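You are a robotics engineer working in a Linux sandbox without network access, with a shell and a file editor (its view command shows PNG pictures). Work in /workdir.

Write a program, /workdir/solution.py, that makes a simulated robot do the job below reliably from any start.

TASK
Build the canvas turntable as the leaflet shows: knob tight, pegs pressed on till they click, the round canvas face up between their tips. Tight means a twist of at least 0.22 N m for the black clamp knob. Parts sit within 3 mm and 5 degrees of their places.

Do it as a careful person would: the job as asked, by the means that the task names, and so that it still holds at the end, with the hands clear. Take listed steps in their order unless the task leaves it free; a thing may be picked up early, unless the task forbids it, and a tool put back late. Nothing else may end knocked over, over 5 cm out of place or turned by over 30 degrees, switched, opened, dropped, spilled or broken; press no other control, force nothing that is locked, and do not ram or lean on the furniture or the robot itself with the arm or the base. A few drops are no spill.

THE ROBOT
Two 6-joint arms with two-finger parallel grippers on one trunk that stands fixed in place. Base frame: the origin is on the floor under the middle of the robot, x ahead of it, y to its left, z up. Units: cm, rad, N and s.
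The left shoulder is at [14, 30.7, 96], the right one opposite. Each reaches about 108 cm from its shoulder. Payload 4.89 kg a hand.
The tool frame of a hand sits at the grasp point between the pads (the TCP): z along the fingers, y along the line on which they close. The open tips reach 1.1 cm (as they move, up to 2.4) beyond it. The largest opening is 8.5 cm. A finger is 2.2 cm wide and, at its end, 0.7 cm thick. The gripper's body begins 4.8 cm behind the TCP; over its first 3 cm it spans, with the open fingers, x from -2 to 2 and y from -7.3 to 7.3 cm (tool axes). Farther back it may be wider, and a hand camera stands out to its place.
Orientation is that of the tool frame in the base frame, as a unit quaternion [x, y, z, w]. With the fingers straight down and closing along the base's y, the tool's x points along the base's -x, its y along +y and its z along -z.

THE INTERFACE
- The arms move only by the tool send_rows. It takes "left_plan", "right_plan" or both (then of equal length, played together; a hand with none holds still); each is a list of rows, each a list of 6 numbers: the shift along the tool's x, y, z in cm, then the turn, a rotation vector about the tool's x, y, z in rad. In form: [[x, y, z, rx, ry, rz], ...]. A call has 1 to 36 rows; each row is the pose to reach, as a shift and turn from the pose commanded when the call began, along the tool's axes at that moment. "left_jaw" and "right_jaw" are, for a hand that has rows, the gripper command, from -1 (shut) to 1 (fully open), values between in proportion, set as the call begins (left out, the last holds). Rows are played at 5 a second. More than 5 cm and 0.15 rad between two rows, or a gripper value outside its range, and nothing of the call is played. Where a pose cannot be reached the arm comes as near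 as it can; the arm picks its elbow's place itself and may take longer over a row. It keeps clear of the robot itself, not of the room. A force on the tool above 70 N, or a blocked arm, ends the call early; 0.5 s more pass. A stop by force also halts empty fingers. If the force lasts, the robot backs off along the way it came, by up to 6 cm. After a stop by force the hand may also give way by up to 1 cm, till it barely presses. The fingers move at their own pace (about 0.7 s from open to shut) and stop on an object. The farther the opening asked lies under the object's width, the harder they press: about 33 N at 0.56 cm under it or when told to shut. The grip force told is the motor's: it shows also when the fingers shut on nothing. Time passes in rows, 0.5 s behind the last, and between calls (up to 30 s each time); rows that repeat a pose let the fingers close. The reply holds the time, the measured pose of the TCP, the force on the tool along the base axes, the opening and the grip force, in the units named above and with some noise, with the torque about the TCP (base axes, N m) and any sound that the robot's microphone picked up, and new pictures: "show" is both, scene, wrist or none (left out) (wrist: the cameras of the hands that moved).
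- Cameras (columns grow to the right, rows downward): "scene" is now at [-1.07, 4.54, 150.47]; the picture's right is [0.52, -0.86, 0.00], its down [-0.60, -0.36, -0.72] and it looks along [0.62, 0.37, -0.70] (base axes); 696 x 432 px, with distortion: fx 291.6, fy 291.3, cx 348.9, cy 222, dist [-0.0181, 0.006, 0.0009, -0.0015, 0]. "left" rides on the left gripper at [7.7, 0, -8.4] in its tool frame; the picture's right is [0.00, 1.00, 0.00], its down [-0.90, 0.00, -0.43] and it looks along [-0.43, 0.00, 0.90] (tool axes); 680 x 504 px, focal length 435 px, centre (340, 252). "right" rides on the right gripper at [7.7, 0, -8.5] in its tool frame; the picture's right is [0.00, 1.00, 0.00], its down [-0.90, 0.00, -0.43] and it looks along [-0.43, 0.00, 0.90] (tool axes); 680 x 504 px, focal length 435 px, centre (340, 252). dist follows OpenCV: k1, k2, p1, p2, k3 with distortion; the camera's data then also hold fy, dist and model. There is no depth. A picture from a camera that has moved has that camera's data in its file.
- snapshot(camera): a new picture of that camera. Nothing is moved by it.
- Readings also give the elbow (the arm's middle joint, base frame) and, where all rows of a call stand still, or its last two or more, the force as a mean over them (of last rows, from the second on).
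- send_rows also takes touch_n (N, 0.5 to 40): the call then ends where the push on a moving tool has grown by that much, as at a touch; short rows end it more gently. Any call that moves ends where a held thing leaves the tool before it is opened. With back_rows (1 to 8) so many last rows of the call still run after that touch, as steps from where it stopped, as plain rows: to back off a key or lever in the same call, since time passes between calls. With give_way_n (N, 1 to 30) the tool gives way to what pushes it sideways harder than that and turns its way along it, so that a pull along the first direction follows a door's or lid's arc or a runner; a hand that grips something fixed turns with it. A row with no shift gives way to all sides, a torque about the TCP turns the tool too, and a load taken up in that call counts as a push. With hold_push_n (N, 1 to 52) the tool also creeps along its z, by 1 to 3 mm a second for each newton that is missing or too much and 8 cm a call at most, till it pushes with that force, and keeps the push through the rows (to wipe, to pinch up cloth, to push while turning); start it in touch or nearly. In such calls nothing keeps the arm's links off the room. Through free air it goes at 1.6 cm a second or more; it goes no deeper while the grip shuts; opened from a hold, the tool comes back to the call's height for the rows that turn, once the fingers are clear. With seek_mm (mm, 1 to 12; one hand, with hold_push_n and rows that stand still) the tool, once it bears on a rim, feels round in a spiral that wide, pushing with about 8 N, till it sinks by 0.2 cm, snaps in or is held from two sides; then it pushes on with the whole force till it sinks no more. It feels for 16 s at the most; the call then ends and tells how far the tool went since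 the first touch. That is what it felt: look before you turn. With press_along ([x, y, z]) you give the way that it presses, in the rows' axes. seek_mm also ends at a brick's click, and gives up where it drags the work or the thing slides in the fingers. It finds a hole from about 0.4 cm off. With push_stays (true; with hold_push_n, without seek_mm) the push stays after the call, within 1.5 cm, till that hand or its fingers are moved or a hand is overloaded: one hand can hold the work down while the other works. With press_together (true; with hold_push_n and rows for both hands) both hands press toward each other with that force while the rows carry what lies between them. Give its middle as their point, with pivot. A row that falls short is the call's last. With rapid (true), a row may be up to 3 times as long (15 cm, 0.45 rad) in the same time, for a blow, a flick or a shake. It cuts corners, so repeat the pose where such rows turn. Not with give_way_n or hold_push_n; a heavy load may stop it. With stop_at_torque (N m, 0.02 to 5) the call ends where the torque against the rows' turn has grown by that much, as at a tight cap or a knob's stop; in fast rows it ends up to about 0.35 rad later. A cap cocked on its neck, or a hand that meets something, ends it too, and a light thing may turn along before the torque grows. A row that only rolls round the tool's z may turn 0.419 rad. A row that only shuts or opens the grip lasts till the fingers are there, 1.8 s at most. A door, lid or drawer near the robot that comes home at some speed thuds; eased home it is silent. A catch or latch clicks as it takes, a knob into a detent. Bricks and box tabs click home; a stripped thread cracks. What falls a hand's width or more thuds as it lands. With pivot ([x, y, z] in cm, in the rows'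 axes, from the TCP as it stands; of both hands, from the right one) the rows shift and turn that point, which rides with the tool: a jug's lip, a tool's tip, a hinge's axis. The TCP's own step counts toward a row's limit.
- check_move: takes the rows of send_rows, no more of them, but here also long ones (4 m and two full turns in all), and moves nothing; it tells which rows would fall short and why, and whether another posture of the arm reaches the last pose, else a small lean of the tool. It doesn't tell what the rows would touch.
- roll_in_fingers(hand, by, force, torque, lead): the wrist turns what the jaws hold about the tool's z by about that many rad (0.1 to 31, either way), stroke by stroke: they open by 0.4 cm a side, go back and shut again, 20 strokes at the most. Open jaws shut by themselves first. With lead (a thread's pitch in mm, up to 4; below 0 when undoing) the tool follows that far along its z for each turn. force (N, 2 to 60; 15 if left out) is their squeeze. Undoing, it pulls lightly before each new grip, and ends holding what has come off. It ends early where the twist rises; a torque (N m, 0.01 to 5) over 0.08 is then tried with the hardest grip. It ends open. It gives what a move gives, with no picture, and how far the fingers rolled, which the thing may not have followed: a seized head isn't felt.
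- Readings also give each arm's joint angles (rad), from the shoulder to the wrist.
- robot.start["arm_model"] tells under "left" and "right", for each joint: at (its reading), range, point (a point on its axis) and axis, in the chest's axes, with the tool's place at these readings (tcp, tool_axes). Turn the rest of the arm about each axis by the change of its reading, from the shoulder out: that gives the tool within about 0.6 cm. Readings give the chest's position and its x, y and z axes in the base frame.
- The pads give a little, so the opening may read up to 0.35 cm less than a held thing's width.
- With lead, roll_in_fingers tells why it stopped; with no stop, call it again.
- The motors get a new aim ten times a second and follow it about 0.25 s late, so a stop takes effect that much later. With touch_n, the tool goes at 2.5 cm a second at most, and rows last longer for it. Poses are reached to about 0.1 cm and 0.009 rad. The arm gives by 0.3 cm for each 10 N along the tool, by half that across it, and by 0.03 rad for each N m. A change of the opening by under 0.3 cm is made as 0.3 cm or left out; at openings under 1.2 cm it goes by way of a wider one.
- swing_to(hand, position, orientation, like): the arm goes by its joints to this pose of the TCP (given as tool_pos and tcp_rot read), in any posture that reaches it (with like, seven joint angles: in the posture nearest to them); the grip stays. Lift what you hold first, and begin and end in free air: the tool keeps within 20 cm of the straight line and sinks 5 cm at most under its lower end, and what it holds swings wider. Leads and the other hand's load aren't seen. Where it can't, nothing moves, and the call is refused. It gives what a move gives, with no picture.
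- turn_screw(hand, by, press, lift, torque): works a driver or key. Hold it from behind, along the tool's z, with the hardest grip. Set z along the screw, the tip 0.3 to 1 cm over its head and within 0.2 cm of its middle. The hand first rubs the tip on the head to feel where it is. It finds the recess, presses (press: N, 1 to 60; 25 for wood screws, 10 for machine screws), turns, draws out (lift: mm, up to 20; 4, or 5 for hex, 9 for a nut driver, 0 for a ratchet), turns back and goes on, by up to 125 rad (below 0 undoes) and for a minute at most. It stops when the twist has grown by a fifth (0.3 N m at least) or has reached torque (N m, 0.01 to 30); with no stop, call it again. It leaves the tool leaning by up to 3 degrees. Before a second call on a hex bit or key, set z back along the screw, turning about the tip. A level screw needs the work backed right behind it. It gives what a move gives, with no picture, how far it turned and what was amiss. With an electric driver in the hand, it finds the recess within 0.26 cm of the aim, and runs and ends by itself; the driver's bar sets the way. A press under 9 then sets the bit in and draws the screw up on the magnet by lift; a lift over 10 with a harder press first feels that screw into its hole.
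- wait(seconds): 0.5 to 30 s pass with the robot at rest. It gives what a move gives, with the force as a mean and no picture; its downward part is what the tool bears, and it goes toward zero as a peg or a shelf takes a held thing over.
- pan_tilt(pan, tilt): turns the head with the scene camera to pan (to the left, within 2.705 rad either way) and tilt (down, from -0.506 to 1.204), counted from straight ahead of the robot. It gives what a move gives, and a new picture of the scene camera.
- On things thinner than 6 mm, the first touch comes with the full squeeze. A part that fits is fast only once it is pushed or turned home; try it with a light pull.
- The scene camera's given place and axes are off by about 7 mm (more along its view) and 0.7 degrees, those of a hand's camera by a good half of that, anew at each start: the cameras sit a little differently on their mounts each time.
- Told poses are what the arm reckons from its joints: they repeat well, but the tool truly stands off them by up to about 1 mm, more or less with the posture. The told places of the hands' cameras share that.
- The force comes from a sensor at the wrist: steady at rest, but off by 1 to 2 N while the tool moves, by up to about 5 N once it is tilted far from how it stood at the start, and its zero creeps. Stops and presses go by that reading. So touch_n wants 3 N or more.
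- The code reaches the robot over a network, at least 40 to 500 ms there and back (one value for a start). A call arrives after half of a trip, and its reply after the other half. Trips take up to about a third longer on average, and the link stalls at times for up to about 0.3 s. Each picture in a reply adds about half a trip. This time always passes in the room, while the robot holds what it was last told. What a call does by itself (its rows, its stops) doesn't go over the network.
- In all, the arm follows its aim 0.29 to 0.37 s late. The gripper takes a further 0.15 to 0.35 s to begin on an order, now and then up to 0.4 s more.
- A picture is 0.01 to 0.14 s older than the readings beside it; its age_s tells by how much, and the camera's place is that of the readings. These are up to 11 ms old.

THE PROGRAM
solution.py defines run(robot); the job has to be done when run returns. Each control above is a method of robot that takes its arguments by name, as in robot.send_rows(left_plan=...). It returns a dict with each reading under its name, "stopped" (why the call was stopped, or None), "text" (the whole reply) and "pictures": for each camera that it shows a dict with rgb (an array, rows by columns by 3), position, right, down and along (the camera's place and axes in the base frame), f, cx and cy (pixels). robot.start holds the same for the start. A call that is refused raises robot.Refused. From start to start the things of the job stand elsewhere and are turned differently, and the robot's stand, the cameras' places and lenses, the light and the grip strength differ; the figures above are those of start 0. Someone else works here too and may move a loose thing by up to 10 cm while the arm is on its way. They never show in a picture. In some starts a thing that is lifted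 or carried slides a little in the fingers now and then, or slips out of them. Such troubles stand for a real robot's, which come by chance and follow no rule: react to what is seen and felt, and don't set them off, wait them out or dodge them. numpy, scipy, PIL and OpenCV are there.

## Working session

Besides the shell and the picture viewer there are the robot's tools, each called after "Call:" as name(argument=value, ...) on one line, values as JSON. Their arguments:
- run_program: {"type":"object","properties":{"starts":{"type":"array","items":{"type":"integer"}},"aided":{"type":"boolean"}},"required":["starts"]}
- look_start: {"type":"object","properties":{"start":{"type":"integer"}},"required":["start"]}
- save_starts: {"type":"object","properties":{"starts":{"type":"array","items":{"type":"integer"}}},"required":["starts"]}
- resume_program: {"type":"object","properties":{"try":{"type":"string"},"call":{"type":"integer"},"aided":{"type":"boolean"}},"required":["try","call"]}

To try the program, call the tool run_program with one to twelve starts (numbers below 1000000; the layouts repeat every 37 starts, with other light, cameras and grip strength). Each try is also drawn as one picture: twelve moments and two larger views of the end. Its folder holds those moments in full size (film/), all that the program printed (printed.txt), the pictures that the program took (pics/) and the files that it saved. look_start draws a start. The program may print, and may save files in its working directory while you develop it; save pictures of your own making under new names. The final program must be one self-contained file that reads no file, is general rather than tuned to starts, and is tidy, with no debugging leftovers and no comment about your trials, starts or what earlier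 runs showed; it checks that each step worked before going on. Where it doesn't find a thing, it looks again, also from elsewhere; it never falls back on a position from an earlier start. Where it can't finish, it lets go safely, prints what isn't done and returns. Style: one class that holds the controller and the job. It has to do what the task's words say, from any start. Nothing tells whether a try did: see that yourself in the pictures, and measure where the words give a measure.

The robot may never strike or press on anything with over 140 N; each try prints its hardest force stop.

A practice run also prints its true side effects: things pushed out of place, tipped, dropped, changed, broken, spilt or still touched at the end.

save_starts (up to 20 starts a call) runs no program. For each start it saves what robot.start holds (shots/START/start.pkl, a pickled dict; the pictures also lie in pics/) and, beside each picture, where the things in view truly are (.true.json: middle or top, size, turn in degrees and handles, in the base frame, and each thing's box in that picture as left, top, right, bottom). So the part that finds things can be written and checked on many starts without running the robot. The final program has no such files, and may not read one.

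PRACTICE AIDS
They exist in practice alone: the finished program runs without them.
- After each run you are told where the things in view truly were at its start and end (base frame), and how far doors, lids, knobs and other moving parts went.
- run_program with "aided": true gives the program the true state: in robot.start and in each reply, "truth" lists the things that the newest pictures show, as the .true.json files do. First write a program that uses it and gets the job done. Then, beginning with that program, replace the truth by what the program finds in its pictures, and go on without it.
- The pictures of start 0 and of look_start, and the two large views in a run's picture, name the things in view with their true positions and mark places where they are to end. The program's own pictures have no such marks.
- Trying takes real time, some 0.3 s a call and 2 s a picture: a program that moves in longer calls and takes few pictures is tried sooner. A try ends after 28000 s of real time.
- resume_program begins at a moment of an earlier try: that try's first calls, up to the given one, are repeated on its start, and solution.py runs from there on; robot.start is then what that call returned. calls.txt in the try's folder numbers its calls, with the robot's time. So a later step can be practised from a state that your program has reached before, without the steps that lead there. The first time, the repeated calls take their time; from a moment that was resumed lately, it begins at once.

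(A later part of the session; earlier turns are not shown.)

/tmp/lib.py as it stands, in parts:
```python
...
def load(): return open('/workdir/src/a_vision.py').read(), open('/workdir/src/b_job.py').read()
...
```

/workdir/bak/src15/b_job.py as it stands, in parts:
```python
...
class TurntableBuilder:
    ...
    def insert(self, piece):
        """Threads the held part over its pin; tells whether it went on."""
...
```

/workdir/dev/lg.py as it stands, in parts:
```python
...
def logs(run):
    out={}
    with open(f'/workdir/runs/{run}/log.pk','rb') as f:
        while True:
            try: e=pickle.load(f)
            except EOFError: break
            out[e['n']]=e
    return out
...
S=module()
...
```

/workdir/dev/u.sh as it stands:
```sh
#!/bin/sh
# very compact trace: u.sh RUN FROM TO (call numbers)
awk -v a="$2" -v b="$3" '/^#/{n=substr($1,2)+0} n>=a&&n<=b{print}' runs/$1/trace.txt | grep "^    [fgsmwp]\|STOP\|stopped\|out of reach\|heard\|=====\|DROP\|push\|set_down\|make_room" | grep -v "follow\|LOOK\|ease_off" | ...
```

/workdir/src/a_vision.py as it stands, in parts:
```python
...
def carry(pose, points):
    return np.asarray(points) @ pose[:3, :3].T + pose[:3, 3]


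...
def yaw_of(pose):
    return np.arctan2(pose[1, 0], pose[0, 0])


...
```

```bash
cd /workdir && sh dev/u.sh 031_start101 15 120 | head -90; cat dev/lg.py; cat dev/sh2.py
```

```text
 survey () -> None {'washer': [[41.7, 81.6, 75.7]], 'bearing': [[72.8, 32.4, 74.8]], 'platter': [[51.1, 73.6, 75.7]], 'arm': [[39.5, 63.1, 75.7], [35.
 find (washer) -> P[41.64 81.58 75.7 ] yaw0.0 tilt0.0 ([41.5, 81.5, 75.9], -45.0, 0)
 grasp (washer) -> True 
 measure_grip (~) -> True grip [ 0.01 -0.03 2.22] tilt [-2.2 -0.3] at [41.66 81.53 79.62] true ([41.6, 81.5, 79.8], -45.0, 0)
#29 travel<look_at_turntable<thread n16 l[64.17, 53.64, 89.92] F[0.0, 0.1, -0.9] w0.0 STOP: the held thing left the tool; the commanded pose is now th
===== washer FAILED@31
 find (washer) -> P[78.48 60.49 74. ] yaw-0.0 tilt0.0 ([78.4, 60.5, 74.2], 33.0, 0)
 grasp (washer) -> True 
#43 move n6 l[77.0, 58.44, 78.54] F[-1.1, 1.8, -0.8] w0.0 STOP: the held thing left the tool; the commanded pose is now the measured one
===== washer FAILED@45
 find (washer) -> P[79.04 61.29 74. ] yaw-0.3 tilt0.0 ([79.0, 61.3, 74.2], 32.0, 0)
 grasp (washer) -> True 
#57 move n6 l[77.46, 59.05, 78.89] F[-1.4, 1.3, 0.1] w0.0 STOP: the held thing left the tool; the commanded pose is now the measured one
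===== washer FAILED@59
 find (washer) -> P[78.9 62.07 74. ] yaw-0.2 tilt0.0 ([78.8, 62.1, 74.2], 26.0, 0)
 grasp (washer) -> True 
#71 move n6 l[77.3, 59.83, 78.87] F[-1.1, 1.9, -0.1] w0.0 STOP: the held thing left the tool; the commanded pose is now the measured one
===== washer FAILED@73
 find (washer) -> P[79.3 62.53 74. ] yaw-2.1 tilt0.0 ([79.2, 62.6, 74.2], 29.0, 0)
 grasp (washer) -> True 
#85 move n6 l[77.67, 60.15, 79.06] F[-0.8, 1.6, -0.7] w0.0 STOP: the held thing left the tool; the commanded pose is now the measured one
===== washer FAILED@87
 find (washer) -> P[79.49 63.02 75.7 ] yaw-0.1 tilt0.0 ([79.9, 62.6, 74.2], 33.0, 0)
 grasp (washer) -> False 
===== washer FAILED@98
===== washer FAILED@118
import pickle, sys, numpy as np, cv2
sys.path.insert(0,'/workdir')
def logs(run):
    out={}
    with open(f'/workdir/runs/{run}/log.pk','rb') as f:
        while True:
            try: e=pickle.load(f)
            except EOFError: break
            out[e['n']]=e
    return out
def rgb(e): return cv2.imdecode(e['pic']['png'],1)
def crop(e,point,half,scale):
    p=e['pic']; R=np.c_[p['right'],p['down'],p['along']]; cam=np.eye(4); cam[:3,:3]=R; cam[:3,3]=p['position']-convert(e['state'])['offset']; cam=cam@e['state']['mount']
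    l=(np.array(point)-cam[:3,3])@cam[:3,:3]; u=l[:2]/l[2]*p['f']+(p['cx'],p['cy'])
    M=np.array([[scale,0,half*scale-u[0]*scale],[0,scale,half*scale-u[1]*scale]])
    return cv2.warpAffine(rgb(e),M,(2*half*scale,2*half*scale),flags=cv2.INTER_CUBIC)
def save(ims,name='/workdir/v.png',cols=3):
    h=max(i.shape[0] for i in ims); w=max(i.shape[1] for i in ims); rows=(len(ims)+cols-1)//cols
    o=np.zeros((rows*h,min(cols,len(ims))*w,3),np.uint8)
    for k,i in enumerate(ims): o[k//cols*h:k//cols*h+i.shape[0],k%cols*w:k%cols*w+i.shape[1]]=i
    cv2.imwrite(name,o[...,::-1])
import importlib.util
def module():
    src=open('/workdir/src/a_vision.py').read()+open('/workdir/src/b_job.py').read()
    import types; m=types.ModuleType('sol'); exec(compile(src,'sol','exec'),m.__dict__); return m
S=module()
np.set_printoptions(precision=2,suppress=True,linewidth=200)
def V(e):
    p=dict(e['pic']); p['rgb']=rgb(e); st=e['state']
    convert(st)
    return S.view_of(p,st['offset'],st['mount'],e['opening'])
def convert(st):
    if 'offset' not in st:
        st['offset']=(st['bracket'][:3,3]-S.CAMERA_PLACE)*(-1,1,-1)
        st['mount']=S.pose_of(S.CAMERA_AXES.T@(0,0,-st['offset'][2]))@st['mount']
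    if st.get('held') is not None and not hasattr(st['held'],'hold'): st['held'].hold=S.PARTS[st['held'].name].hold
    for k in ('held',):
        h=st.get(k)
        if h is not None and not hasattr(h.hold,'depth'): h.hold=S.PARTS[h.name].hold if abs(h.hold.width-S.PARTS[h.name].hold.width)<0.01 else S.PEG_ENDS
    if 'rails' not in st and st.get('homes'):
        arms=st['homes']['arm']; y=S.yaw_of(st['rack'])
        st['rails']=S.upright(np.r_[np.median([S.carry(p,(0.9,0,0)) for p in arms],0)[:2],74.0],y+np.median([S.wrap(S.yaw_of(p)-y,np.pi) for p in arms]))
    return st
def builder(st):
    b=S.TurntableBuilder.__new__(S.TurntableBuilder); b.__dict__.update({'shoulder': np.array([6.0, 42.0, 96.0]), 'blocked': []}); b.__dict__.update(convert(st)); return b
def overlay(e,v,items,point,half,scale):
    im=crop(e,point,half,scale); u=S.project(v,np.array(point,float))
    for shape,pose in items:
        px,nm,_=S.edge_samples(v,shape,pose)
        for p in (px-u+half)*scale: cv2.circle(im,(int(round(p[0])),int(round(p[1]))),1,(0,255,0),-1)
    return im
def bright(im,g=0.6): return (255*(im/255.)**g).astype(np.uint8)
import sys; sys.path.insert(0,'/workdir/dev')
from lg import *
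ims=[]
for arg in sys.argv[1:]:
    run,ns=arg.split(':'); L=logs(run)
    for n in map(int,ns.split(',')):
        e=L[min((k for k in L if k>=n),default=max(L))]
        im=cv2.resize(bright(rgb(e),0.75),None,fx=0.62,fy=0.62,interpolation=cv2.INTER_AREA); cv2.putText(im,f"{run[-3:]} {e['n']} {e['where'][:22]}",(5,20),0,0.55,(0,255,0),2); ims.append(im)
save(ims,cols=4)
```

```bash
cd /workdir && cat src/c_dev.py; cat dev/chaos1.py; ls runs/031_start101 | head -30; cat runs/031_start101/printed.txt | tail -20
```

```text
# ---- development harness (not part of the final program)
import pickle, time, traceback, sys
np.set_printoptions(precision=2, suppress=True, linewidth=200)
LOG = []; OUT = open('trace.txt', 'w'); STATE = {}
def say(*a):
    print(*a, file=OUT); OUT.flush()
def where():
    f = sys._getframe(2); names = []
    while f:
        if f.f_code.co_name in TurntableBuilder.__dict__ and f.f_code.co_name not in ('send', 'play', 'look', 'build'): names.append(f.f_code.co_name)
        f = f.f_back
    return '<'.join(names[:3])
class Proxy:
    def __init__(s, r): s.r = r; s.start = r.start; s.Refused = r.Refused; s.n = 0; s.last = r.start; s.out = open('log.pk', 'wb')
    def __getattr__(s, name):
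        def call(**kw):
            s.n += 1
            if s.n > STATE.get('max', 1500): raise KeyboardInterrupt
            x = getattr(s.r, name)(**kw); w = where()
            if name == 'check_move': say(f'#{s.n} CHECK {w}', x['text'][:90])
            elif name == 'snapshot':
                pic = dict(x['pictures'][kw['camera']]); pic['png'] = cv2.imencode('.png', pic.pop('rgb'))[1]
                b = STATE['b']
                pickle.dump(dict(n=s.n, where=w, pic=pic, truth=x.get('truth'), opening=s.last['left_opening'], state={k: v for k, v in b.__dict__.items() if k not in ('robot', 'reading')}), s.out); s.out.flush()
                STATE['truth'] = x.get('truth'); say(f'#{s.n} LOOK {w}')
            else:
                s.last = x; h = 'right' if 'right_plan' in kw else 'left'
                ex = [l[:110] for l in x['text'].split('\n') if not l.startswith(('left_', 'right_', 'chest', 'head ', 'clock', 'left joints', 'right joints'))]
                op = {k: (round(v, 2) if isinstance(v, float) else v) for k, v in kw.items() if not k.endswith('plan') and k not in ('press_along', 'position', 'orientation', 'like')}
                say(f"#{s.n} t{x['clock']} {w} n{len(kw.get(h+'_plan', []))} {op or ''} {h[0]}{x[h+'_tool_pos']} F{x[h+'_ft_force']} Mz{x[h+'_moment'][2]} w{x[h+'_opening']} j7 {x[h+'_joint angles'][6]}", *ex)
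                b = STATE.get('b')
                if b and b.held and b.held.name == 'canvas':
                    p = pose_of(x['left_tool_pos'], Rotation.from_quat(x['left_tcp_rot']).as_matrix()) @ b.held.grip
                    say('      carried', short(p), 'stand', b.stand[:2, 3])
            return x
        return call
def short(v):
    if isinstance(v, np.ndarray) and v.shape == (4, 4): return f'P{v[:3,3]} yaw{np.degrees(yaw_of(v)):.1f} tilt{np.degrees(min(tilt_of(v),np.pi-tilt_of(v))):.1f}'
    if isinstance(v, (tuple, list)): return '(' + ' '.join(short(x) for x in v) + ')'
    if isinstance(v, SimpleNamespace): return '~'
    if isinstance(v, float): return f'{v:.2f}'
    return str(v)
FITS = []
_fit = fit
def fit(*a, **k):
    r = _fit(*a, **k); FITS.append(r[1]); return r
def tr(name):
    t = STATE.get('truth') or []
    return [(x['centre'], x['yaw'], x['tilt']) for x in t if x['name'].endswith(' ' + name)]
def spy(name, extra=None):
    f = getattr(TurntableBuilder, name)
    def g(self, *a, **k):
        n = len(FITS); r = f(self, *a, **k)
        say('   ', name, short(a), '->', short(r), 'sup', np.array(FITS[n:][-4:]), extra(self, a, r) if extra else '')
        return r
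    setattr(TurntableBuilder, name, g)
def grip_info(s, a, r):
    g = s.held.grip; p = a[0].tool @ g; t = min(tr(s.held.name) or [([0, 0, 0],)], key=lambda x: np.linalg.norm(x[0] - p[:3, 3]))
    return f'grip {g[:3,3]} tilt {np.degrees(g[:3,2]).round(1)[:2] if s.held.name!="canvas" else np.degrees(g[:3,2]).round(1)[::2]} at {p[:3,3]} true {t}'
spy('measure_grip', grip_info); spy('follow', lambda s, a, r: f'{short(s.stand)} true {tr("foot")} {tr("platter") if s.has("platter") else ""}')
spy('find', lambda s, a, r: min(tr(a[0]) or [([0, 0, 0],)], key=lambda x: np.linalg.norm(x[0] - r[:3, 3])))
spy('target'); spy('work_down', lambda s, a, r: round(s.carried[2, 3], 2)); spy('seated', lambda s, a, r: tr(a[0][0])); spy('grasp'); spy('pick_canvas'); spy('make_room'); spy('level_platter', lambda s, a, r: tr('peg')); spy('shift_canvas'); spy('set_down'); spy('canvas_offset', lambda s, a, r: (tr('canvas'), tr('peg')))
spy('calibrate', lambda s, a, r: f'{s.mount[:3,3]} {np.degrees(Rotation.from_matrix(s.mount[:3,:3]).as_rotvec())}')
spy('survey', lambda s, a, r: {k: [p[:3, 3].round(1).tolist() for p in v] for k, v in s.loose.items()})
def summary(name):
    f = getattr(TurntableBuilder, name)
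    def g(self, *a):
        r = f(self, *a); line = f"{a[0] if a else 'canvas'}{'' if r else ' FAILED'}@{self.robot.n}"; say('=====', line); print(line, end=' ')
        pickle.dump({k: v for k, v in self.__dict__.items() if k not in ('robot', 'reading')}, open(f'state{self.robot.n}.pkl', 'wb'))
        return r
    setattr(TurntableBuilder, name, g)
summary('attempt')
_init = TurntableBuilder.__init__
def __init(self, robot):
    _init(self, robot); STATE['b'] = self
TurntableBuilder.__init__ = __init
_run = run
def run(robot):
    try: _run(Proxy(robot))
    except BaseException: say(traceback.format_exc()); print(traceback.format_exc()[-600:])
DEFAULTS = {'shoulder': np.array([6.0, 42.0, 96.0]), 'blocked': [], 'canvas_aim': np.zeros(3)}
CHAOS = {}
_play = TurntableBuilder.play
def play(self, path, hand='left', opening=None, **options):
    w = where()
    if CHAOS and 'truth' in self.robot.start and self.held and hand == 'left' and len(path) > 6 and not hasattr(self.held, 'fate') and ('travel' in w or (w.startswith('move<lay_canvas') and gap(path[0][:3, 3], path[-1][:3, 3]) > 5)):
        rng = CHAOS.setdefault('rng', np.random.default_rng(int(1000 * sum(self.robot.start['pictures']['left']['position'])) + int(self.robot.start['pictures']['left']['rgb'].sum()) + CHAOS.get('seed', 0)))
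        name = self.held.name; self.held.fate = True
        if name not in CHAOS.setdefault('done', []) and rng.random() < CHAOS.get(name, 0):
            CHAOS['done'].append(name)
            k = int(rng.integers(0, len(path) - 3)); held = self.held
            if k: _play(self, path[:k])
            self.held = None; say('    DROP', name, 'at row', k, 'of', len(path)); print(f'DROP@{self.robot.n}', end=' ')
            _play(self, path[k:k + 3], opening=held.hold.width + 0.7); self.set_opening(0)
            self.held = held; self.take(self.reading)
    return _play(self, path, hand, opening, **options)
TurntableBuilder.play = play
CHAOS.update(washer=0.3, bearing=0.3, platter=0.3, arm=0.35, ring=0.4, knob=0.4, peg=0.15, canvas=0)
calls.txt
film
film.png
log.pk
pics
printed.txt
solution.py
state118.pkl
state142.pkl
state166.pkl
state180.pkl
state189.pkl
state209.pkl
state31.pkl
state45.pkl
state59.pkl
state73.pkl
state87.pkl
state98.pkl
trace.txt
The washer slipped from the fingers.
washer FAILED@31 The washer slipped from the fingers.
washer FAILED@45 The washer slipped from the fingers.
washer FAILED@59 The washer slipped from the fingers.
washer FAILED@73 The washer slipped from the fingers.
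washer FAILED@87 washer FAILED@98 The washer isn't to be found.
washer FAILED@118 The washer isn't to be found.
washer FAILED@142 The washer isn't to be found.
washer FAILED@166 washer FAILED@180 washer FAILED@189 The washer isn't to be found.
washer FAILED@209 Stopped: the washer won't go into its place. Not done: washer, bearing, platter, arm, arm, arm, arm, ring, knob, peg, peg, peg, peg, canvas.
```

```bash
cd /workdir && awk '/^#/{n=substr($1,2)+0} n>=36&&n<=44{print}' runs/031_start101/trace.txt | cut -c1-260; python3 dev/sh2.py 031_start101:33,35,37,39,89,91,93,95
```

```text
#36 t77.3 travel<peer<settled n15  l[78.22, 60.72, 86.61] F[-0.4, 0.5, -0.3] Mz0.03 w5.05 j7 -1.206
#37 LOOK peer<settled<find
    find (washer) -> P[78.48 60.49 74.  ] yaw-0.0 tilt0.0 sup [0.35 0.33 0.53 0.8 ] ([78.4, 60.5, 74.2], 33.0, 0)
#38 CHECK can_reach<first_in_reach<grasp every row is in reach
#39 t85.4 travel<grasp<add n22 {'touch_n': 9, 'left_jaw': 0.18} l[76.63, 57.95, 79.42] F[-1.5, 1.8, 0.1] Mz-0.17 w5.05 j7 0.569
#40 LOOK grasp<add<attempt
#41 t88.3 move<grasp<add n9 {'touch_n': 5} l[77.77, 59.43, 76.63] F[-1.1, 1.5, -0.3] Mz-0.14 w5.05 j7 0.552
#42 t90.2 set_opening<grasp<add n1 {'left_jaw': -1.0} l[77.8, 59.36, 76.9] F[-0.7, 0.2, 4.5] Mz-0.14 w0.0 j7 0.553
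    grasp (washer) -> True sup [0.33 0.53 0.8  0.67] 
#43 t91.2 move<add<attempt n6  l[77.0, 58.44, 78.54] F[-1.1, 1.8, -0.8] Mz-0.16 w0.0 j7 0.562 stopped in row 3 (left hand): the held thing left the tool; the commanded pose is now the measured one
#44 t95.5 travel<look_at_turntable<attempt n17  l[63.96, 53.75, 89.93] F[0.2, 0.5, 0.0] Mz-0.01 w0.0 j7 -0.424
```

View /workdir/v.png

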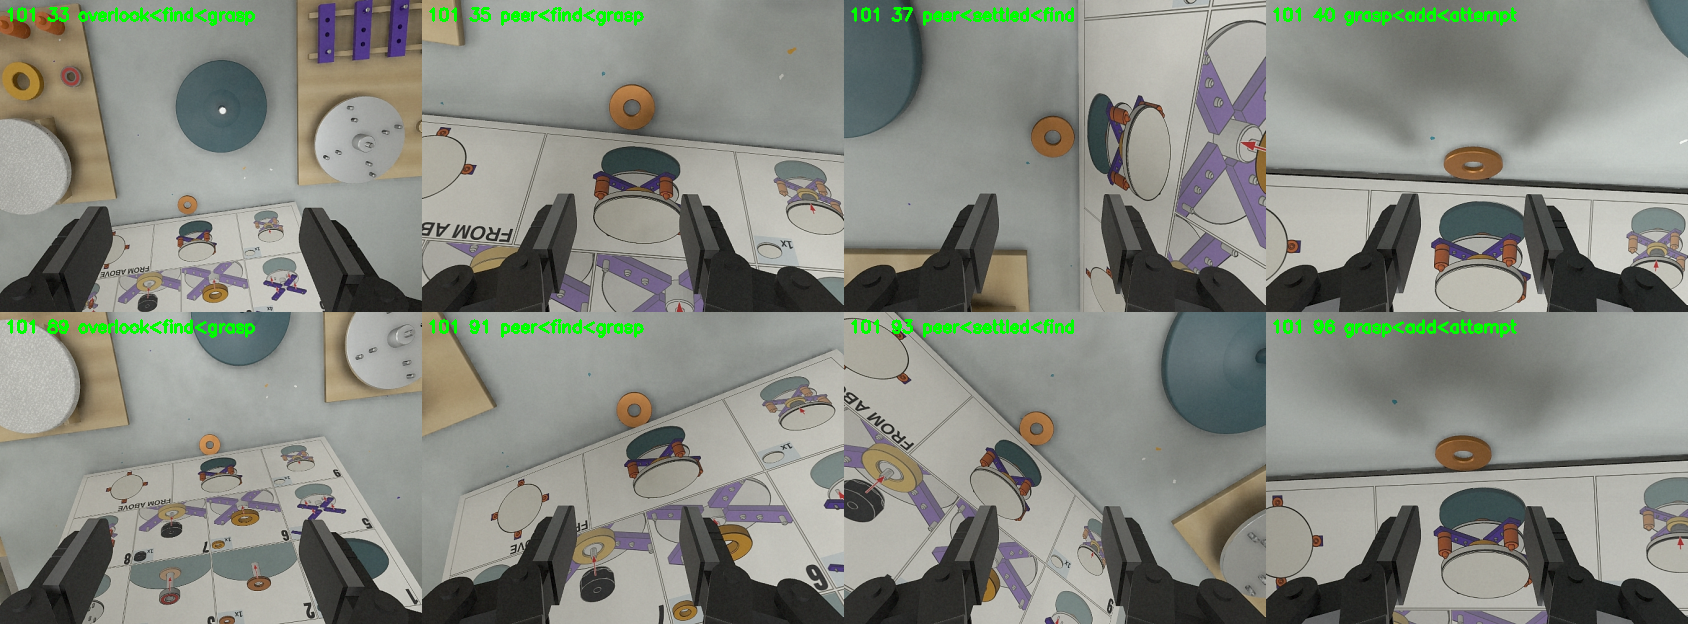

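```bash
cd /workdir && python3 - <<'E'
import sys; sys.path.insert(0,'dev')
from lg import *
L=logs('031_start101')
for n in (33,):
    e=L[n]
    for t in e['truth']:
        if 'leaf' in t['name'] or 'foot' in t['name'] or 'board' in t['name'] or 'stand' in t['name']: print(t)
    print([t['name'] for t in e['truth']])
    print(e['state']['rack'], e['state']['rails'])
E
sh dev/u.sh 031_start110 150 230 | head -70
```

```text
{'name': 'turntable foot', 'centre': [61.1, 53.8, 77.2], 'size': [15.0, 15.0, 6.4], 'yaw': -81.0, 'tilt': 0, 'foot_top_z': [74.0, 80.4]}
{'name': 'turntable leaflet', 'centre': [87.3, 68.4, 87.3], 'size': [42.0, 19.3, 26.5], 'yaw': -41.0, 'tilt': 0, 'foot_top_z': [74.0, 100.5]}
{'name': 'arm board', 'centre': [42.8, 70.3, 75.4], 'size': [24.0, 32.0, 2.9], 'yaw': -45.0, 'tilt': 0, 'foot_top_z': [74.0, 76.9]}
['turntable foot', 'bronze thrust washer', 'ball bearing', 'aluminium platter', 'purple turntable arm', 'purple turntable arm', 'purple turntable arm', 'yellow clamp ring', 'round blank canvas', 'black clamp knob', 'orange canvas peg', 'orange canvas peg', 'orange canvas peg', 'orange canvas peg', 'turntable leaflet', 'arm board']
[[ 0.7  -0.71  0.   88.34]
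 [ 0.71  0.7   0.   35.37]
 [ 0.    0.    1.   74.  ]
 [ 0.    0.    0.    1.  ]] [[ 0.71 -0.71  0.   36.92]
 [ 0.71  0.71  0.   64.39]
 [ 0.    0.    1.   74.  ]
 [ 0.    0.    0.    1.  ]]
 grasp (arm) -> True 
 measure_grip (~) -> True grip [0.03 0.02 2.5 ] tilt [-0.7 0. ] at [30.32 69.35 79.68] true ([31.0, 70.0, 80.6], 45.0, 0)
 DROP arm at row 6 of 16
#154 travel<look_at_turntable<thread n3 {'left_jaw': -0.32} l[51.17, 58.54, 92.38] F[-0.2, -0.9, 0.4] w2.91 heard: thud
===== arm FAILED@157
 find (arm) -> P[47.17 60.77 75.7 ] yaw-42.6 tilt0.0 ([47.9, 60.2, 74.9], -43.0, 179)
 make_room (arm P[47.17 60.77 75.7 ] yaw-42.6 tilt0.0) -> False 
#167 move<grasp<add n10 {'touch_n': 5} l[45.53, 62.36, 78.2] F[1.5, -2.9, -0.3] w2.77 STOP: 
 grasp (arm) -> False 
===== arm FAILED@171
 find (arm) -> P[47.03 60.87 75.7 ] yaw-42.5 tilt0.0 ([47.8, 60.3, 74.9], -43.0, 179)
 make_room (arm P[47.03 60.87 75.7 ] yaw-42.5 tilt0.0) -> False 
#177 travel<grasp<add n15 {'touch_n': 9, 'left_jaw': -0.34} l[49.99, 58.36, 80.06] F[-1.4, 0.5, 1.9] w2.77 STOP: 
 grasp (arm) -> False 
===== arm FAILED@182
 find (arm) -> P[47.04 60.85 75.7 ] yaw-42.5 tilt0.0 ([47.8, 60.3, 74.9], -43.0, 179)
 make_room (arm P[47.04 60.85 75.7 ] yaw-42.5 tilt0.0) -> False 
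#188 travel<grasp<add n33 {'touch_n': 9, 'left_jaw': -0.34} l[49.95, 58.29, 79.99] F[-0.8, 0.4, 0.7] w2.77 STOP: 
#190 move<grasp<add n11 {'touch_n': 5} l[49.89, 58.37, 79.9] F[-2.2, 0.6, 1.3] w2.77 STOP: 
 grasp (arm) -> False 
===== arm FAILED@196
 find (arm) -> P[47.03 60.87 75.7 ] yaw-42.5 tilt0.0 ([47.8, 60.3, 74.9], -43.0, 179)
 make_room (arm P[47.03 60.87 75.7 ] yaw-42.5 tilt0.0) -> False 
#204 move<grasp<add n10 {'touch_n': 5} l[45.46, 62.41, 78.17] F[1.6, -2.6, -0.7] w2.77 STOP: 
 grasp (arm) -> False 
===== arm FAILED@208
 find (arm) -> P[46.7 61.18 75.7 ] yaw-42.5 tilt0.0 ([47.4, 60.6, 74.9], -43.0, 179)
 make_room (arm P[46.7 61.18 75.7 ] yaw-42.5 tilt0.0) -> False 
#214 travel<grasp<add n32 {'touch_n': 9, 'left_jaw': -0.34} l[50.9, 57.42, 79.81] F[-3.9, 0.3, 3.3] w2.77 STOP: 
 grasp (arm) -> False 
===== arm FAILED@219
 find (arm) -> P[46.68 61.19 75.7 ] yaw-42.5 tilt0.0 ([47.4, 60.6, 74.9], -43.0, 179)
 make_room (arm P[46.68 61.19 75.7 ] yaw-42.5 tilt0.0) -> False 
#227 move<grasp<add n9 {'touch_n': 5} l[44.37, 63.47, 78.01] F[2.2, -3.0, 0.6] w2.77 STOP: 
 grasp (arm) -> False 
#230 travel<look_at_turntable<attempt n30 l[39.74, 67.4, 82.82] F[2.0, -3.3, -0.6] w2.77 the left forearm leant on something, up to 24 N stops so far:
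```

View /workdir/start0/pics/000_scene.png

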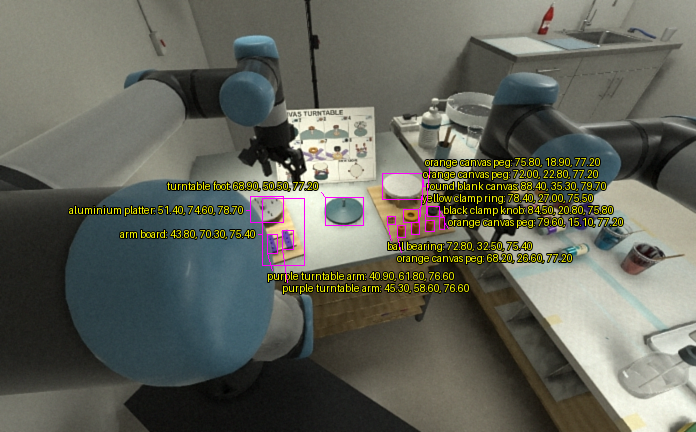

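```bash
cd /workdir && awk '/^#/{n=substr($1,2)+0} n>=158&&n<=170{print}' runs/031_start110/trace.txt | cut -c1-230; grep -n "leant" runs/031_start1*/trace.txt | cut -c1-260; python3 dev/sh2.py 031_start110:159,161,163,166; python3 - <<'E'
import sys,glob,pickle; sys.path.insert(0,'/workdir/dev')
from lg import *
for run in sorted(glob.glob('/workdir/runs/0[23]*_start*/log.pk'))[-22:]:
    try:
        f=open(run,'rb'); leaf=None; rack=None
        for k in range(16):
            e=pickle.load(f)
            for t in e['truth'] or []:
                if 'leaflet' in t['name']: leaf=t
            if e['state'].get('rack') is not None: rack=e['state']['rack']; stand=e['state']['stand']
        if leaf and rack is not None:
            c=S.carry(np.linalg.inv(rack),leaf['centre']); print(run[14:27],c, leaf['size'], round(leaf['yaw']-np.degrees(S.yaw_of(rack))), S.carry(np.linalg.inv(rack),stand[:3,3]))
    except Exception as x: print(run,x)
E
```

```text
#158 t348.1 travel<overlook<find n9 {'left_jaw': 1.0} l[51.68, 59.18, 110.16] F[0.2, -1.3, -0.4] Mz-0.04 w8.51 j7 0.188
#159 LOOK overlook<find<grasp
#160 t352.3 travel<peer<find n11 {'left_jaw': -0.15} l[49.37, 60.84, 87.5] F[0.3, -0.8, 0.3] Mz0.0 w3.56 j7 -0.634
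#161 LOOK peer<find<grasp
#162 t362.3 travel<peer<settled n18  l[47.25, 60.46, 87.44] F[-0.1, -0.7, 0.5] Mz0.0 w3.56 j7 1.204
#163 LOOK peer<settled<find
    find (arm) -> P[47.17 60.77 75.7 ] yaw-42.6 tilt0.0 sup [0.44 0.16 0.69 0.43] ([47.9, 60.2, 74.9], -43.0, 179)
#164 CHECK can_reach<first_in_reach<grasp every row is in reach
    make_room (arm P[47.17 60.77 75.7 ] yaw-42.6 tilt0.0) -> False sup [] 
#165 t374.8 travel<grasp<add n31 {'touch_n': 9, 'left_jaw': -0.34} l[44.58, 63.16, 79.55] F[1.2, -2.1, -0.8] Mz0.08 w2.77 j7 -2.032
#166 LOOK grasp<add<attempt
#167 t377.6 move<grasp<add n10 {'touch_n': 5} l[45.53, 62.36, 78.2] F[1.5, -2.9, -0.3] Mz0.09 w2.77 j7 -1.997 stopped in row 6 (left hand): the force on the tool changed by as much as was asked; the commanded pose now li
#168 t379.2 move<grasp<add n3  l[45.38, 62.44, 78.28] F[2.2, -2.8, -1.0] Mz0.04 w2.77 j7 -2.0
#169 t380.9 move<grasp<add n3  l[43.74, 63.92, 80.92] F[2.1, -2.8, -0.1] Mz0.05 w2.77 j7 -2.065
    grasp (arm) -> False sup [0.16 0.69 0.43 0.89] 
#170 t385.4 travel<look_at_turntable<attempt n18  l[66.62, 52.72, 94.73] F[-0.2, -0.9, -0.4] Mz0.0 w2.77 j7 -0.159
runs/031_start110/trace.txt:344:#230 t565.0 travel<look_at_turntable<attempt n30  l[39.74, 67.4, 82.82] F[2.0, -3.3, -0.6] Mz0.07 w2.77 j7 0.764 the left forearm leant on something, up to 24 N stops so far: 1 stopped in row 4 (left hand): the arm was blocked; 
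runs/031_start110/trace.txt:348:#232 t568.6 travel<look_at_turntable<attempt n30  l[40.35, 66.32, 82.98] F[1.2, -2.9, -0.9] Mz0.15 w2.77 j7 0.785 the left forearm leant on something, up to 50 N hardest press of base, trunk or arm so far: 49 N stops so far: 2 s
runs/031_start110/trace.txt:352:#234 t571.6 travel<look_at_turntable<attempt n32  l[39.37, 67.08, 84.06] F[1.8, -3.4, -1.2] Mz0.12 w2.77 j7 0.757 the left forearm leant on something, up to 32 N hardest press of base, trunk or arm so far: 49 N stops so far: 3 s
runs/031_start110/trace.txt:356:#236 t576.5 travel<look_at_turntable<attempt n30  l[39.98, 65.98, 84.27] F[1.5, -2.6, -0.4] Mz0.09 w2.77 j7 0.777 the left forearm leant on something, up to 59 N hardest press of base, trunk or arm so far: 50 N stops so far: 4 s
runs/031_start110/trace.txt:360:#238 t578.6 travel<peer<find n25 {'left_jaw': -0.15} l[39.08, 66.81, 85.37] F[1.8, -2.6, -0.7] Mz0.07 w3.67 j7 0.747 the left forearm leant on something, up to 34 N hardest press of base, trunk or arm so far: 50 N stops so far: 
runs/031_start110/trace.txt:362:#240 t581.7 travel<peer<settled n34  l[39.78, 65.78, 85.56] F[2.2, -2.6, -0.5] Mz0.03 w3.67 j7 0.771 the left forearm leant on something, up to 59 N hardest press of base, trunk or arm so far: 53 N stops so far: 6 stopped in row
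runs/031_start110/trace.txt:369:#245 t586.8 travel<grasp<add n22 {'touch_n': 9, 'left_jaw': -0.34} l[39.48, 65.42, 86.73] F[1.8, -2.8, -1.2] Mz0.07 w2.77 j7 0.763 the left forearm leant on something, up to 75 N hardest press of base, trunk or arm so far: 74 N 
runs/031_start110/trace.txt:370:#246 t588.1 move<grasp<add n3  l[38.6, 66.14, 87.66] F[2.4, -3.4, -1.2] Mz0.07 w2.77 j7 0.737 the left forearm leant on something, up to 40 N hardest press of base, trunk or arm so far: 74 N stops so far: 8 stopped in row 3 (lef
runs/031_start110/trace.txt:372:#247 t589.4 travel<look_at_turntable<attempt n29  l[38.49, 65.97, 87.84] F[1.7, -2.7, -0.5] Mz0.08 w2.77 j7 0.731 the left forearm leant on something, up to 54 N hardest press of base, trunk or arm so far: 74 N stops so far: 9 s
runs/031_start110/trace.txt:376:#249 t592.1 travel<peer<find n30 {'left_jaw': -0.15} l[39.06, 64.81, 87.85] F[1.4, -2.5, -1.1] Mz0.07 w3.67 j7 0.75 the left forearm leant on something, up to 61 N hardest press of base, trunk or arm so far: 74 N stops so far: 1
028_start102/ [21.65 24.88 13.3 ] [42.0, 19.3, 26.5] -88 [-8.83 31.33  0.  ]
028_start103/ [23.96 19.63 13.3 ] [42.0, 19.3, 26.5] -92 [-7.81 31.89  0.  ]
028_start104/ [22.61 25.32 13.3 ] [42.0, 19.3, 26.5] -76 [-13.32  30.59   0.  ]
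028_start105/ [22.92 28.15 13.3 ] [42.0, 19.3, 26.5] -94 [-9.1  25.15  0.  ]
028_start106/ [26.3  36.24 13.3 ] [42.0, 19.3, 26.5] -95 [-5.79 32.73  0.  ]
028_start107/ [25.39 24.42 13.3 ] [42.0, 19.3, 26.5] -86 [-1.14 29.59  0.  ]
029_start100/ [21.64 34.73 13.3 ] [42.0, 19.3, 26.5] -86 [-8.61 25.17  0.  ]
029_start101/ [22.85 23.88 13.3 ] [42.0, 19.3, 26.5] -87 [-5.84 32.22  0.  ]
029_start103/ [23.93 19.68 13.3 ] [42.0, 19.3, 26.5] -92 [-7.86 31.89  0.  ]
029_start104/ [22.62 25.32 13.3 ] [42.0, 19.3, 26.5] -76 [-13.34  30.61   0.  ]
029_start108/ [26.9  28.31 13.3 ] [42.0, 19.3, 26.5] -96 [-4.36 27.39  0.  ]
029_start109/ [23.45 23.2  13.3 ] [42.0, 19.3, 26.5] -88 [-6.71 24.66  0.  ]
029_start110/ [24.21 12.45 13.3 ] [42.0, 19.3, 26.5] -97 [-3.18 27.43  0.  ]
029_start111/ [25.77 25.87 13.3 ] [42.0, 19.3, 26.5] -99 [-3.06 24.61  0.  ]
031_start101/ [22.87 23.85 13.3 ] [42.0, 19.3, 26.5] -87 [-5.83 32.2   0.  ]
031_start104/ [22.62 25.31 13.3 ] [42.0, 19.3, 26.5] -76 [-13.32  30.6    0.  ]
031_start108/ [26.92 28.33 13.3 ] [42.0, 19.3, 26.5] -96 [-4.35 27.39  0.  ]
031_start110/ [24.22 12.45 13.3 ] [42.0, 19.3, 26.5] -97 [-3.2  27.44  0.  ]
031_start112/ [25.7  19.51 13.3 ] [42.0, 19.3, 26.5] -97 [-2.59 27.9   0.  ]
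031_start113/ [25.39 27.09 13.3 ] [42.0, 19.3, 26.5] -98 [-11.5   29.46   0.  ]
031_start114/ [24.12 25.75 13.3 ] [42.0, 19.3, 26.5] -78 [-9.76 24.17  0.  ]
031_start115/ [27.92 27.7  13.3 ] [42.0, 19.3, 26.5] -83 [-7.05 29.69  0.  ]
```

View /workdir/v.png

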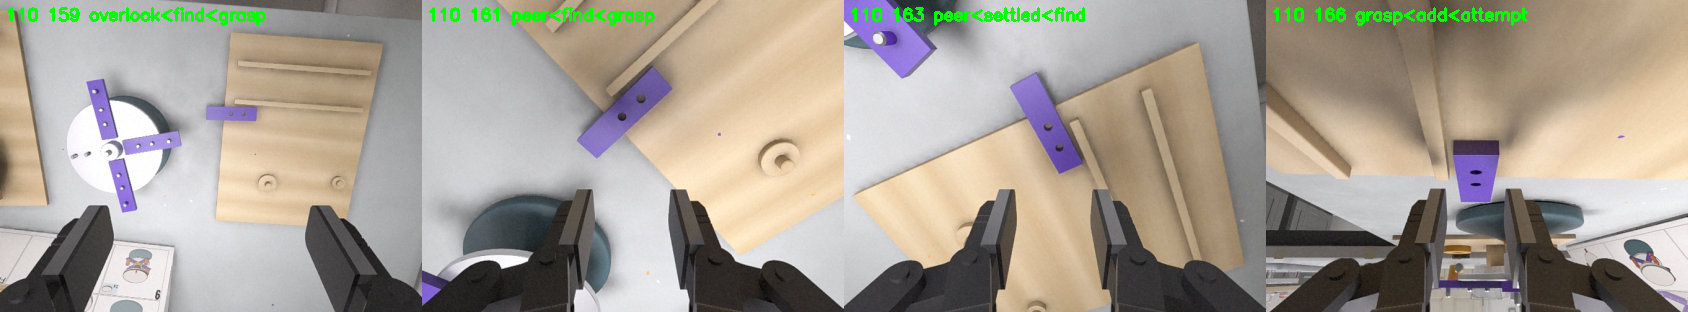

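```bash
cd /workdir && awk '/^#/{n=substr($1,2)+0} n>=222&&n<=236{print}' runs/031_start110/trace.txt | grep -v LOOK | cut -c1-330; awk '/^#/{n=substr($1,2)+0} n>=250&&n<=300{print}' runs/031_start110/trace.txt | grep -v LOOK | cut -c1-130 | head -40; sed -n '225,231p' runs/031_start110/calls.txt | cut -c1-400; python3 dev/sh2.py 031_start110:226,231,237,248
```

```text
#222 t545.1 travel<peer<settled n13  l[46.76, 60.88, 87.41] F[0.2, -0.8, 0.4] Mz-0.02 w3.56 j7 1.201
    find (arm) -> P[46.68 61.19 75.7 ] yaw-42.5 tilt0.0 sup [0.45 0.15 0.78 0.46] ([47.4, 60.6, 74.9], -43.0, 179)
#224 CHECK can_reach<first_in_reach<grasp every row is in reach
    make_room (arm P[46.68 61.19 75.7 ] yaw-42.5 tilt0.0) -> False sup [] 
#225 t557.7 travel<grasp<add n16 {'touch_n': 9, 'left_jaw': -0.34} l[43.54, 64.11, 78.73] F[1.8, -3.1, 0.1] Mz0.1 w2.77 j7 0.887
#227 t560.3 move<grasp<add n9 {'touch_n': 5} l[44.37, 63.47, 78.01] F[2.2, -3.0, 0.6] Mz0.06 w2.77 j7 0.916 stopped in row 5 (left hand): the force on the tool changed by as much as was asked; the commanded pose now li
#228 t561.8 move<grasp<add n3  l[44.2, 63.54, 78.0] F[2.0, -2.7, -1.1] Mz0.03 w2.77 j7 0.911
#229 t563.4 move<grasp<add n3  l[42.24, 65.31, 80.21] F[2.1, -3.0, -1.1] Mz0.06 w2.77 j7 0.84
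    grasp (arm) -> False sup [0.15 0.78 0.46 0.96] 
#230 t565.0 travel<look_at_turntable<attempt n30  l[39.74, 67.4, 82.82] F[2.0, -3.3, -0.6] Mz0.07 w2.77 j7 0.764 the left forearm leant on something, up to 24 N stops so far: 1 stopped in row 4 (left hand): the arm was blocked; the commanded pose is now the measured one
    follow (~) -> False sup [0.] P[64.02 52.18 74.  ] yaw-4.8 tilt0.0 true [([64.1, 52.2, 77.2], -47.0, 0)] [([64.1, 52.2, 81.5], -50.0, 2)]
    follow (~) -> False sup [0.] P[64.02 52.18 74.  ] yaw-4.8 tilt0.0 true [([64.1, 52.2, 77.2], -47.0, 0)] [([64.1, 52.2, 81.5], -50.0, 2)]
#232 t568.6 travel<look_at_turntable<attempt n30  l[40.35, 66.32, 82.98] F[1.2, -2.9, -0.9] Mz0.15 w2.77 j7 0.785 the left forearm leant on something, up to 50 N hardest press of base, trunk or arm so far: 49 N stops so far: 2 stopped in row 2 (left hand): the arm was blocked (forearm on something outside); the commanded pose is
    follow (~) -> False sup [0.] P[64.02 52.18 74.  ] yaw-4.8 tilt0.0 true [([64.1, 52.2, 77.2], -47.0, 0)] [([64.1, 52.2, 81.5], -50.0, 2)]
    follow (~) -> False sup [0.] P[64.02 52.18 74.  ] yaw-4.8 tilt0.0 true [([64.1, 52.2, 77.2], -47.0, 0)] [([64.1, 52.2, 81.5], -50.0, 2)]
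#234 t571.6 travel<look_at_turntable<attempt n32  l[39.37, 67.08, 84.06] F[1.8, -3.4, -1.2] Mz0.12 w2.77 j7 0.757 the left forearm leant on something, up to 32 N hardest press of base, trunk or arm so far: 49 N stops so far: 3 stopped in row 3 (left hand): the arm was blocked (forearm on something outside); the commanded pose is
    follow (~) -> False sup [0.] P[64.02 52.18 74.  ] yaw-4.8 tilt0.0 true [([64.1, 52.2, 77.2], -47.0, 0)] [([64.1, 52.2, 81.5], -50.0, 2)]
    follow (~) -> False sup [0.   0.09] P[64.02 52.18 74.  ] yaw-4.8 tilt0.0 true [([64.1, 52.2, 77.2], -47.0, 0)] [([64.1, 52.2, 81.5], -50.0, 2)]
#236 t576.5 travel<look_at_turntable<attempt n30  l[39.98, 65.98, 84.27] F[1.5, -2.6, -0.4] Mz0.09 w2.77 j7 0.777 the left forearm leant on something, up to 59 N hardest press of base, trunk or arm so far: 50 N stops so far: 4 stopped in row 2 (left hand): the arm was blocked; the commanded pose is now the measured one
#251 t600.5 travel<peer<settled n32  l[46.44, 61.4, 90.58] F[0.2, -1.2, -0.3] Mz0.0 w3.67 j7 -1.208 hardest press of base, trunk o
    find (arm) -> P[46.66 61.26 75.7 ] yaw-42.9 tilt0.0 sup [0.52 0.26 0.73 0.57] ([47.3, 60.7, 74.9], -43.0, 179)
#253 CHECK can_reach<first_in_reach<grasp every row is in reach
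    make_room (arm P[46.66 61.26 75.7 ] yaw-42.9 tilt0.0) -> False sup [] 
#254 t611.2 travel<grasp<add n14 {'touch_n': 9, 'left_jaw': -0.34} l[50.6, 57.62, 79.7] F[-2.8, 0.5, 1.4] Mz-0.13 w2.77 j7 -0.819 
#255 t612.8 move<grasp<add n3  l[52.63, 55.65, 81.87] F[-1.8, 0.6, -1.4] Mz-0.09 w2.77 j7 -0.75 hardest press of base, trunk or ar
    grasp (arm) -> False sup [0.52 0.26 0.73 0.57] 
#256 t617.0 travel<look_at_turntable<attempt n16  l[66.62, 51.85, 94.69] F[0.0, -0.4, -0.5] Mz0.01 w2.77 j7 -0.489 hardest press o
    follow (~) -> True sup [0.58] P[64.04 52.24 74.  ] yaw-5.3 tilt0.0 true [([64.1, 52.2, 77.2], -47.0, 0)] [([64.1, 52.2, 81.5],
===== arm FAILED@257
#258 t620.3 travel<peer<find n8 {'left_jaw': -0.15} l[50.12, 58.31, 87.5] F[-0.2, -0.9, 0.0] Mz0.01 w3.67 j7 -1.386 hardest press 
#260 t631.1 travel<peer<settled n24  l[46.77, 60.97, 87.38] F[0.0, -1.0, -0.6] Mz0.0 w3.67 j7 1.201 hardest press of base, trunk o
    find (arm) -> P[46.66 61.25 75.7 ] yaw-42.9 tilt0.0 sup [0.56 0.09 0.69 0.39] ([47.3, 60.7, 74.9], -43.0, 179)
#262 CHECK can_reach<first_in_reach<grasp every row is in reach
    make_room (arm P[46.66 61.25 75.7 ] yaw-42.9 tilt0.0) -> False sup [] 
#263 t643.6 travel<grasp<add n31 {'touch_n': 9, 'left_jaw': -0.34} l[44.03, 63.69, 79.55] F[1.6, -2.4, -0.5] Mz0.06 w2.77 j7 -2.06
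#265 t646.5 move<grasp<add n10 {'touch_n': 5} l[45.03, 62.92, 78.18] F[1.6, -2.4, 0.5] Mz0.06 w2.77 j7 -2.028 hardest press of bas
#266 t648.0 move<grasp<add n3  l[44.88, 62.94, 78.29] F[1.3, -2.1, -0.5] Mz0.03 w2.77 j7 -2.032 hardest press of base, trunk or ar
#267 t649.6 move<grasp<add n3  l[43.27, 64.45, 80.99] F[1.1, -2.0, -1.0] Mz0.06 w2.77 j7 -2.093 hardest press of base, trunk or ar
    grasp (arm) -> False sup [0.09 0.69 0.39 0.9 ] 
#268 t654.2 travel<look_at_turntable<attempt n18  l[66.76, 52.09, 94.72] F[-0.1, -0.9, -0.5] Mz-0.02 w2.77 j7 -0.476 hardest press
    follow (~) -> True sup [0.58] P[64.01 52.23 74.  ] yaw-5.3 tilt0.0 true [([64.1, 52.2, 77.2], -47.0, 0)] [([64.1, 52.2, 81.5],
===== arm FAILED@269
#270 t658.0 travel<peer<find n10 {'left_jaw': -0.15} l[48.33, 62.74, 87.41] F[0.4, -1.0, -0.1] Mz-0.02 w3.67 j7 -0.002 hardest pre
#272 t666.2 travel<peer<settled n13  l[46.41, 61.32, 87.31] F[0.3, -0.6, 0.4] Mz0.01 w3.67 j7 -1.208 hardest press of base, trunk 
    find (arm) -> P[46.68 61.18 75.7 ] yaw-42.7 tilt0.0 sup [0.46 0.18 0.76 0.45] ([47.4, 60.6, 74.9], -43.0, 179)
#274 CHECK can_reach<first_in_reach<grasp every row is in reach
    make_room (arm P[46.68 61.18 75.7 ] yaw-42.7 tilt0.0) -> False sup [] 
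#275 t678.4 travel<grasp<add n15 {'touch_n': 9, 'left_jaw': -0.34} l[50.63, 57.6, 79.68] F[-4.1, 0.3, 2.3] Mz-0.24 w2.77 j7 -0.824
#276 t680.1 move<grasp<add n3  l[52.62, 55.65, 81.77] F[-1.8, 0.8, -1.6] Mz-0.07 w2.77 j7 -0.752 hardest press of base, trunk or a
    grasp (arm) -> False sup [0.46 0.18 0.76 0.45] 
#277 t684.3 travel<look_at_turntable<attempt n16  l[66.76, 52.04, 94.74] F[-0.5, -0.5, -0.6] Mz0.01 w2.77 j7 -0.476 hardest press 
    follow (~) -> True sup [0.59] P[64.04 52.24 74.  ] yaw-6.4 tilt0.0 true [([64.1, 52.2, 77.2], -47.0, 0)] [([64.1, 52.2, 81.5],
===== arm FAILED@278
#279 t688.0 travel<peer<find n10 {'left_jaw': -0.15} l[48.25, 62.58, 87.46] F[-0.6, -1.0, -0.3] Mz-0.01 w3.67 j7 0.002 hardest pre
#281 t696.3 travel<peer<settled n13  l[46.39, 61.32, 87.34] F[0.0, -0.5, 0.0] Mz0.0 w3.67 j7 -1.211 hardest press of base, trunk o
    find (arm) -> P[46.68 61.19 75.7 ] yaw-42.6 tilt0.0 sup [0.44 0.19 0.76 0.43] ([47.4, 60.6, 74.9], -43.0, 179)
#283 CHECK can_reach<first_in_reach<grasp every row is in reach
    make_room (arm P[46.68 61.19 75.7 ] yaw-42.6 tilt0.0) -> False sup [] 
#284 t707.4 travel<grasp<add n14 {'touch_n': 9, 'left_jaw': -0.34} l[44.04, 63.55, 79.59] F[0.8, -2.1, -0.9] Mz0.09 w2.77 j7 -2.04
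225 557.7 s send_rows
226 558.1 s snapshot
227 560.3 s send_rows
228 561.8 s send_rows
229 563.4 s send_rows
230 565.0 s send_rows
231 565.4 s snapshot
```

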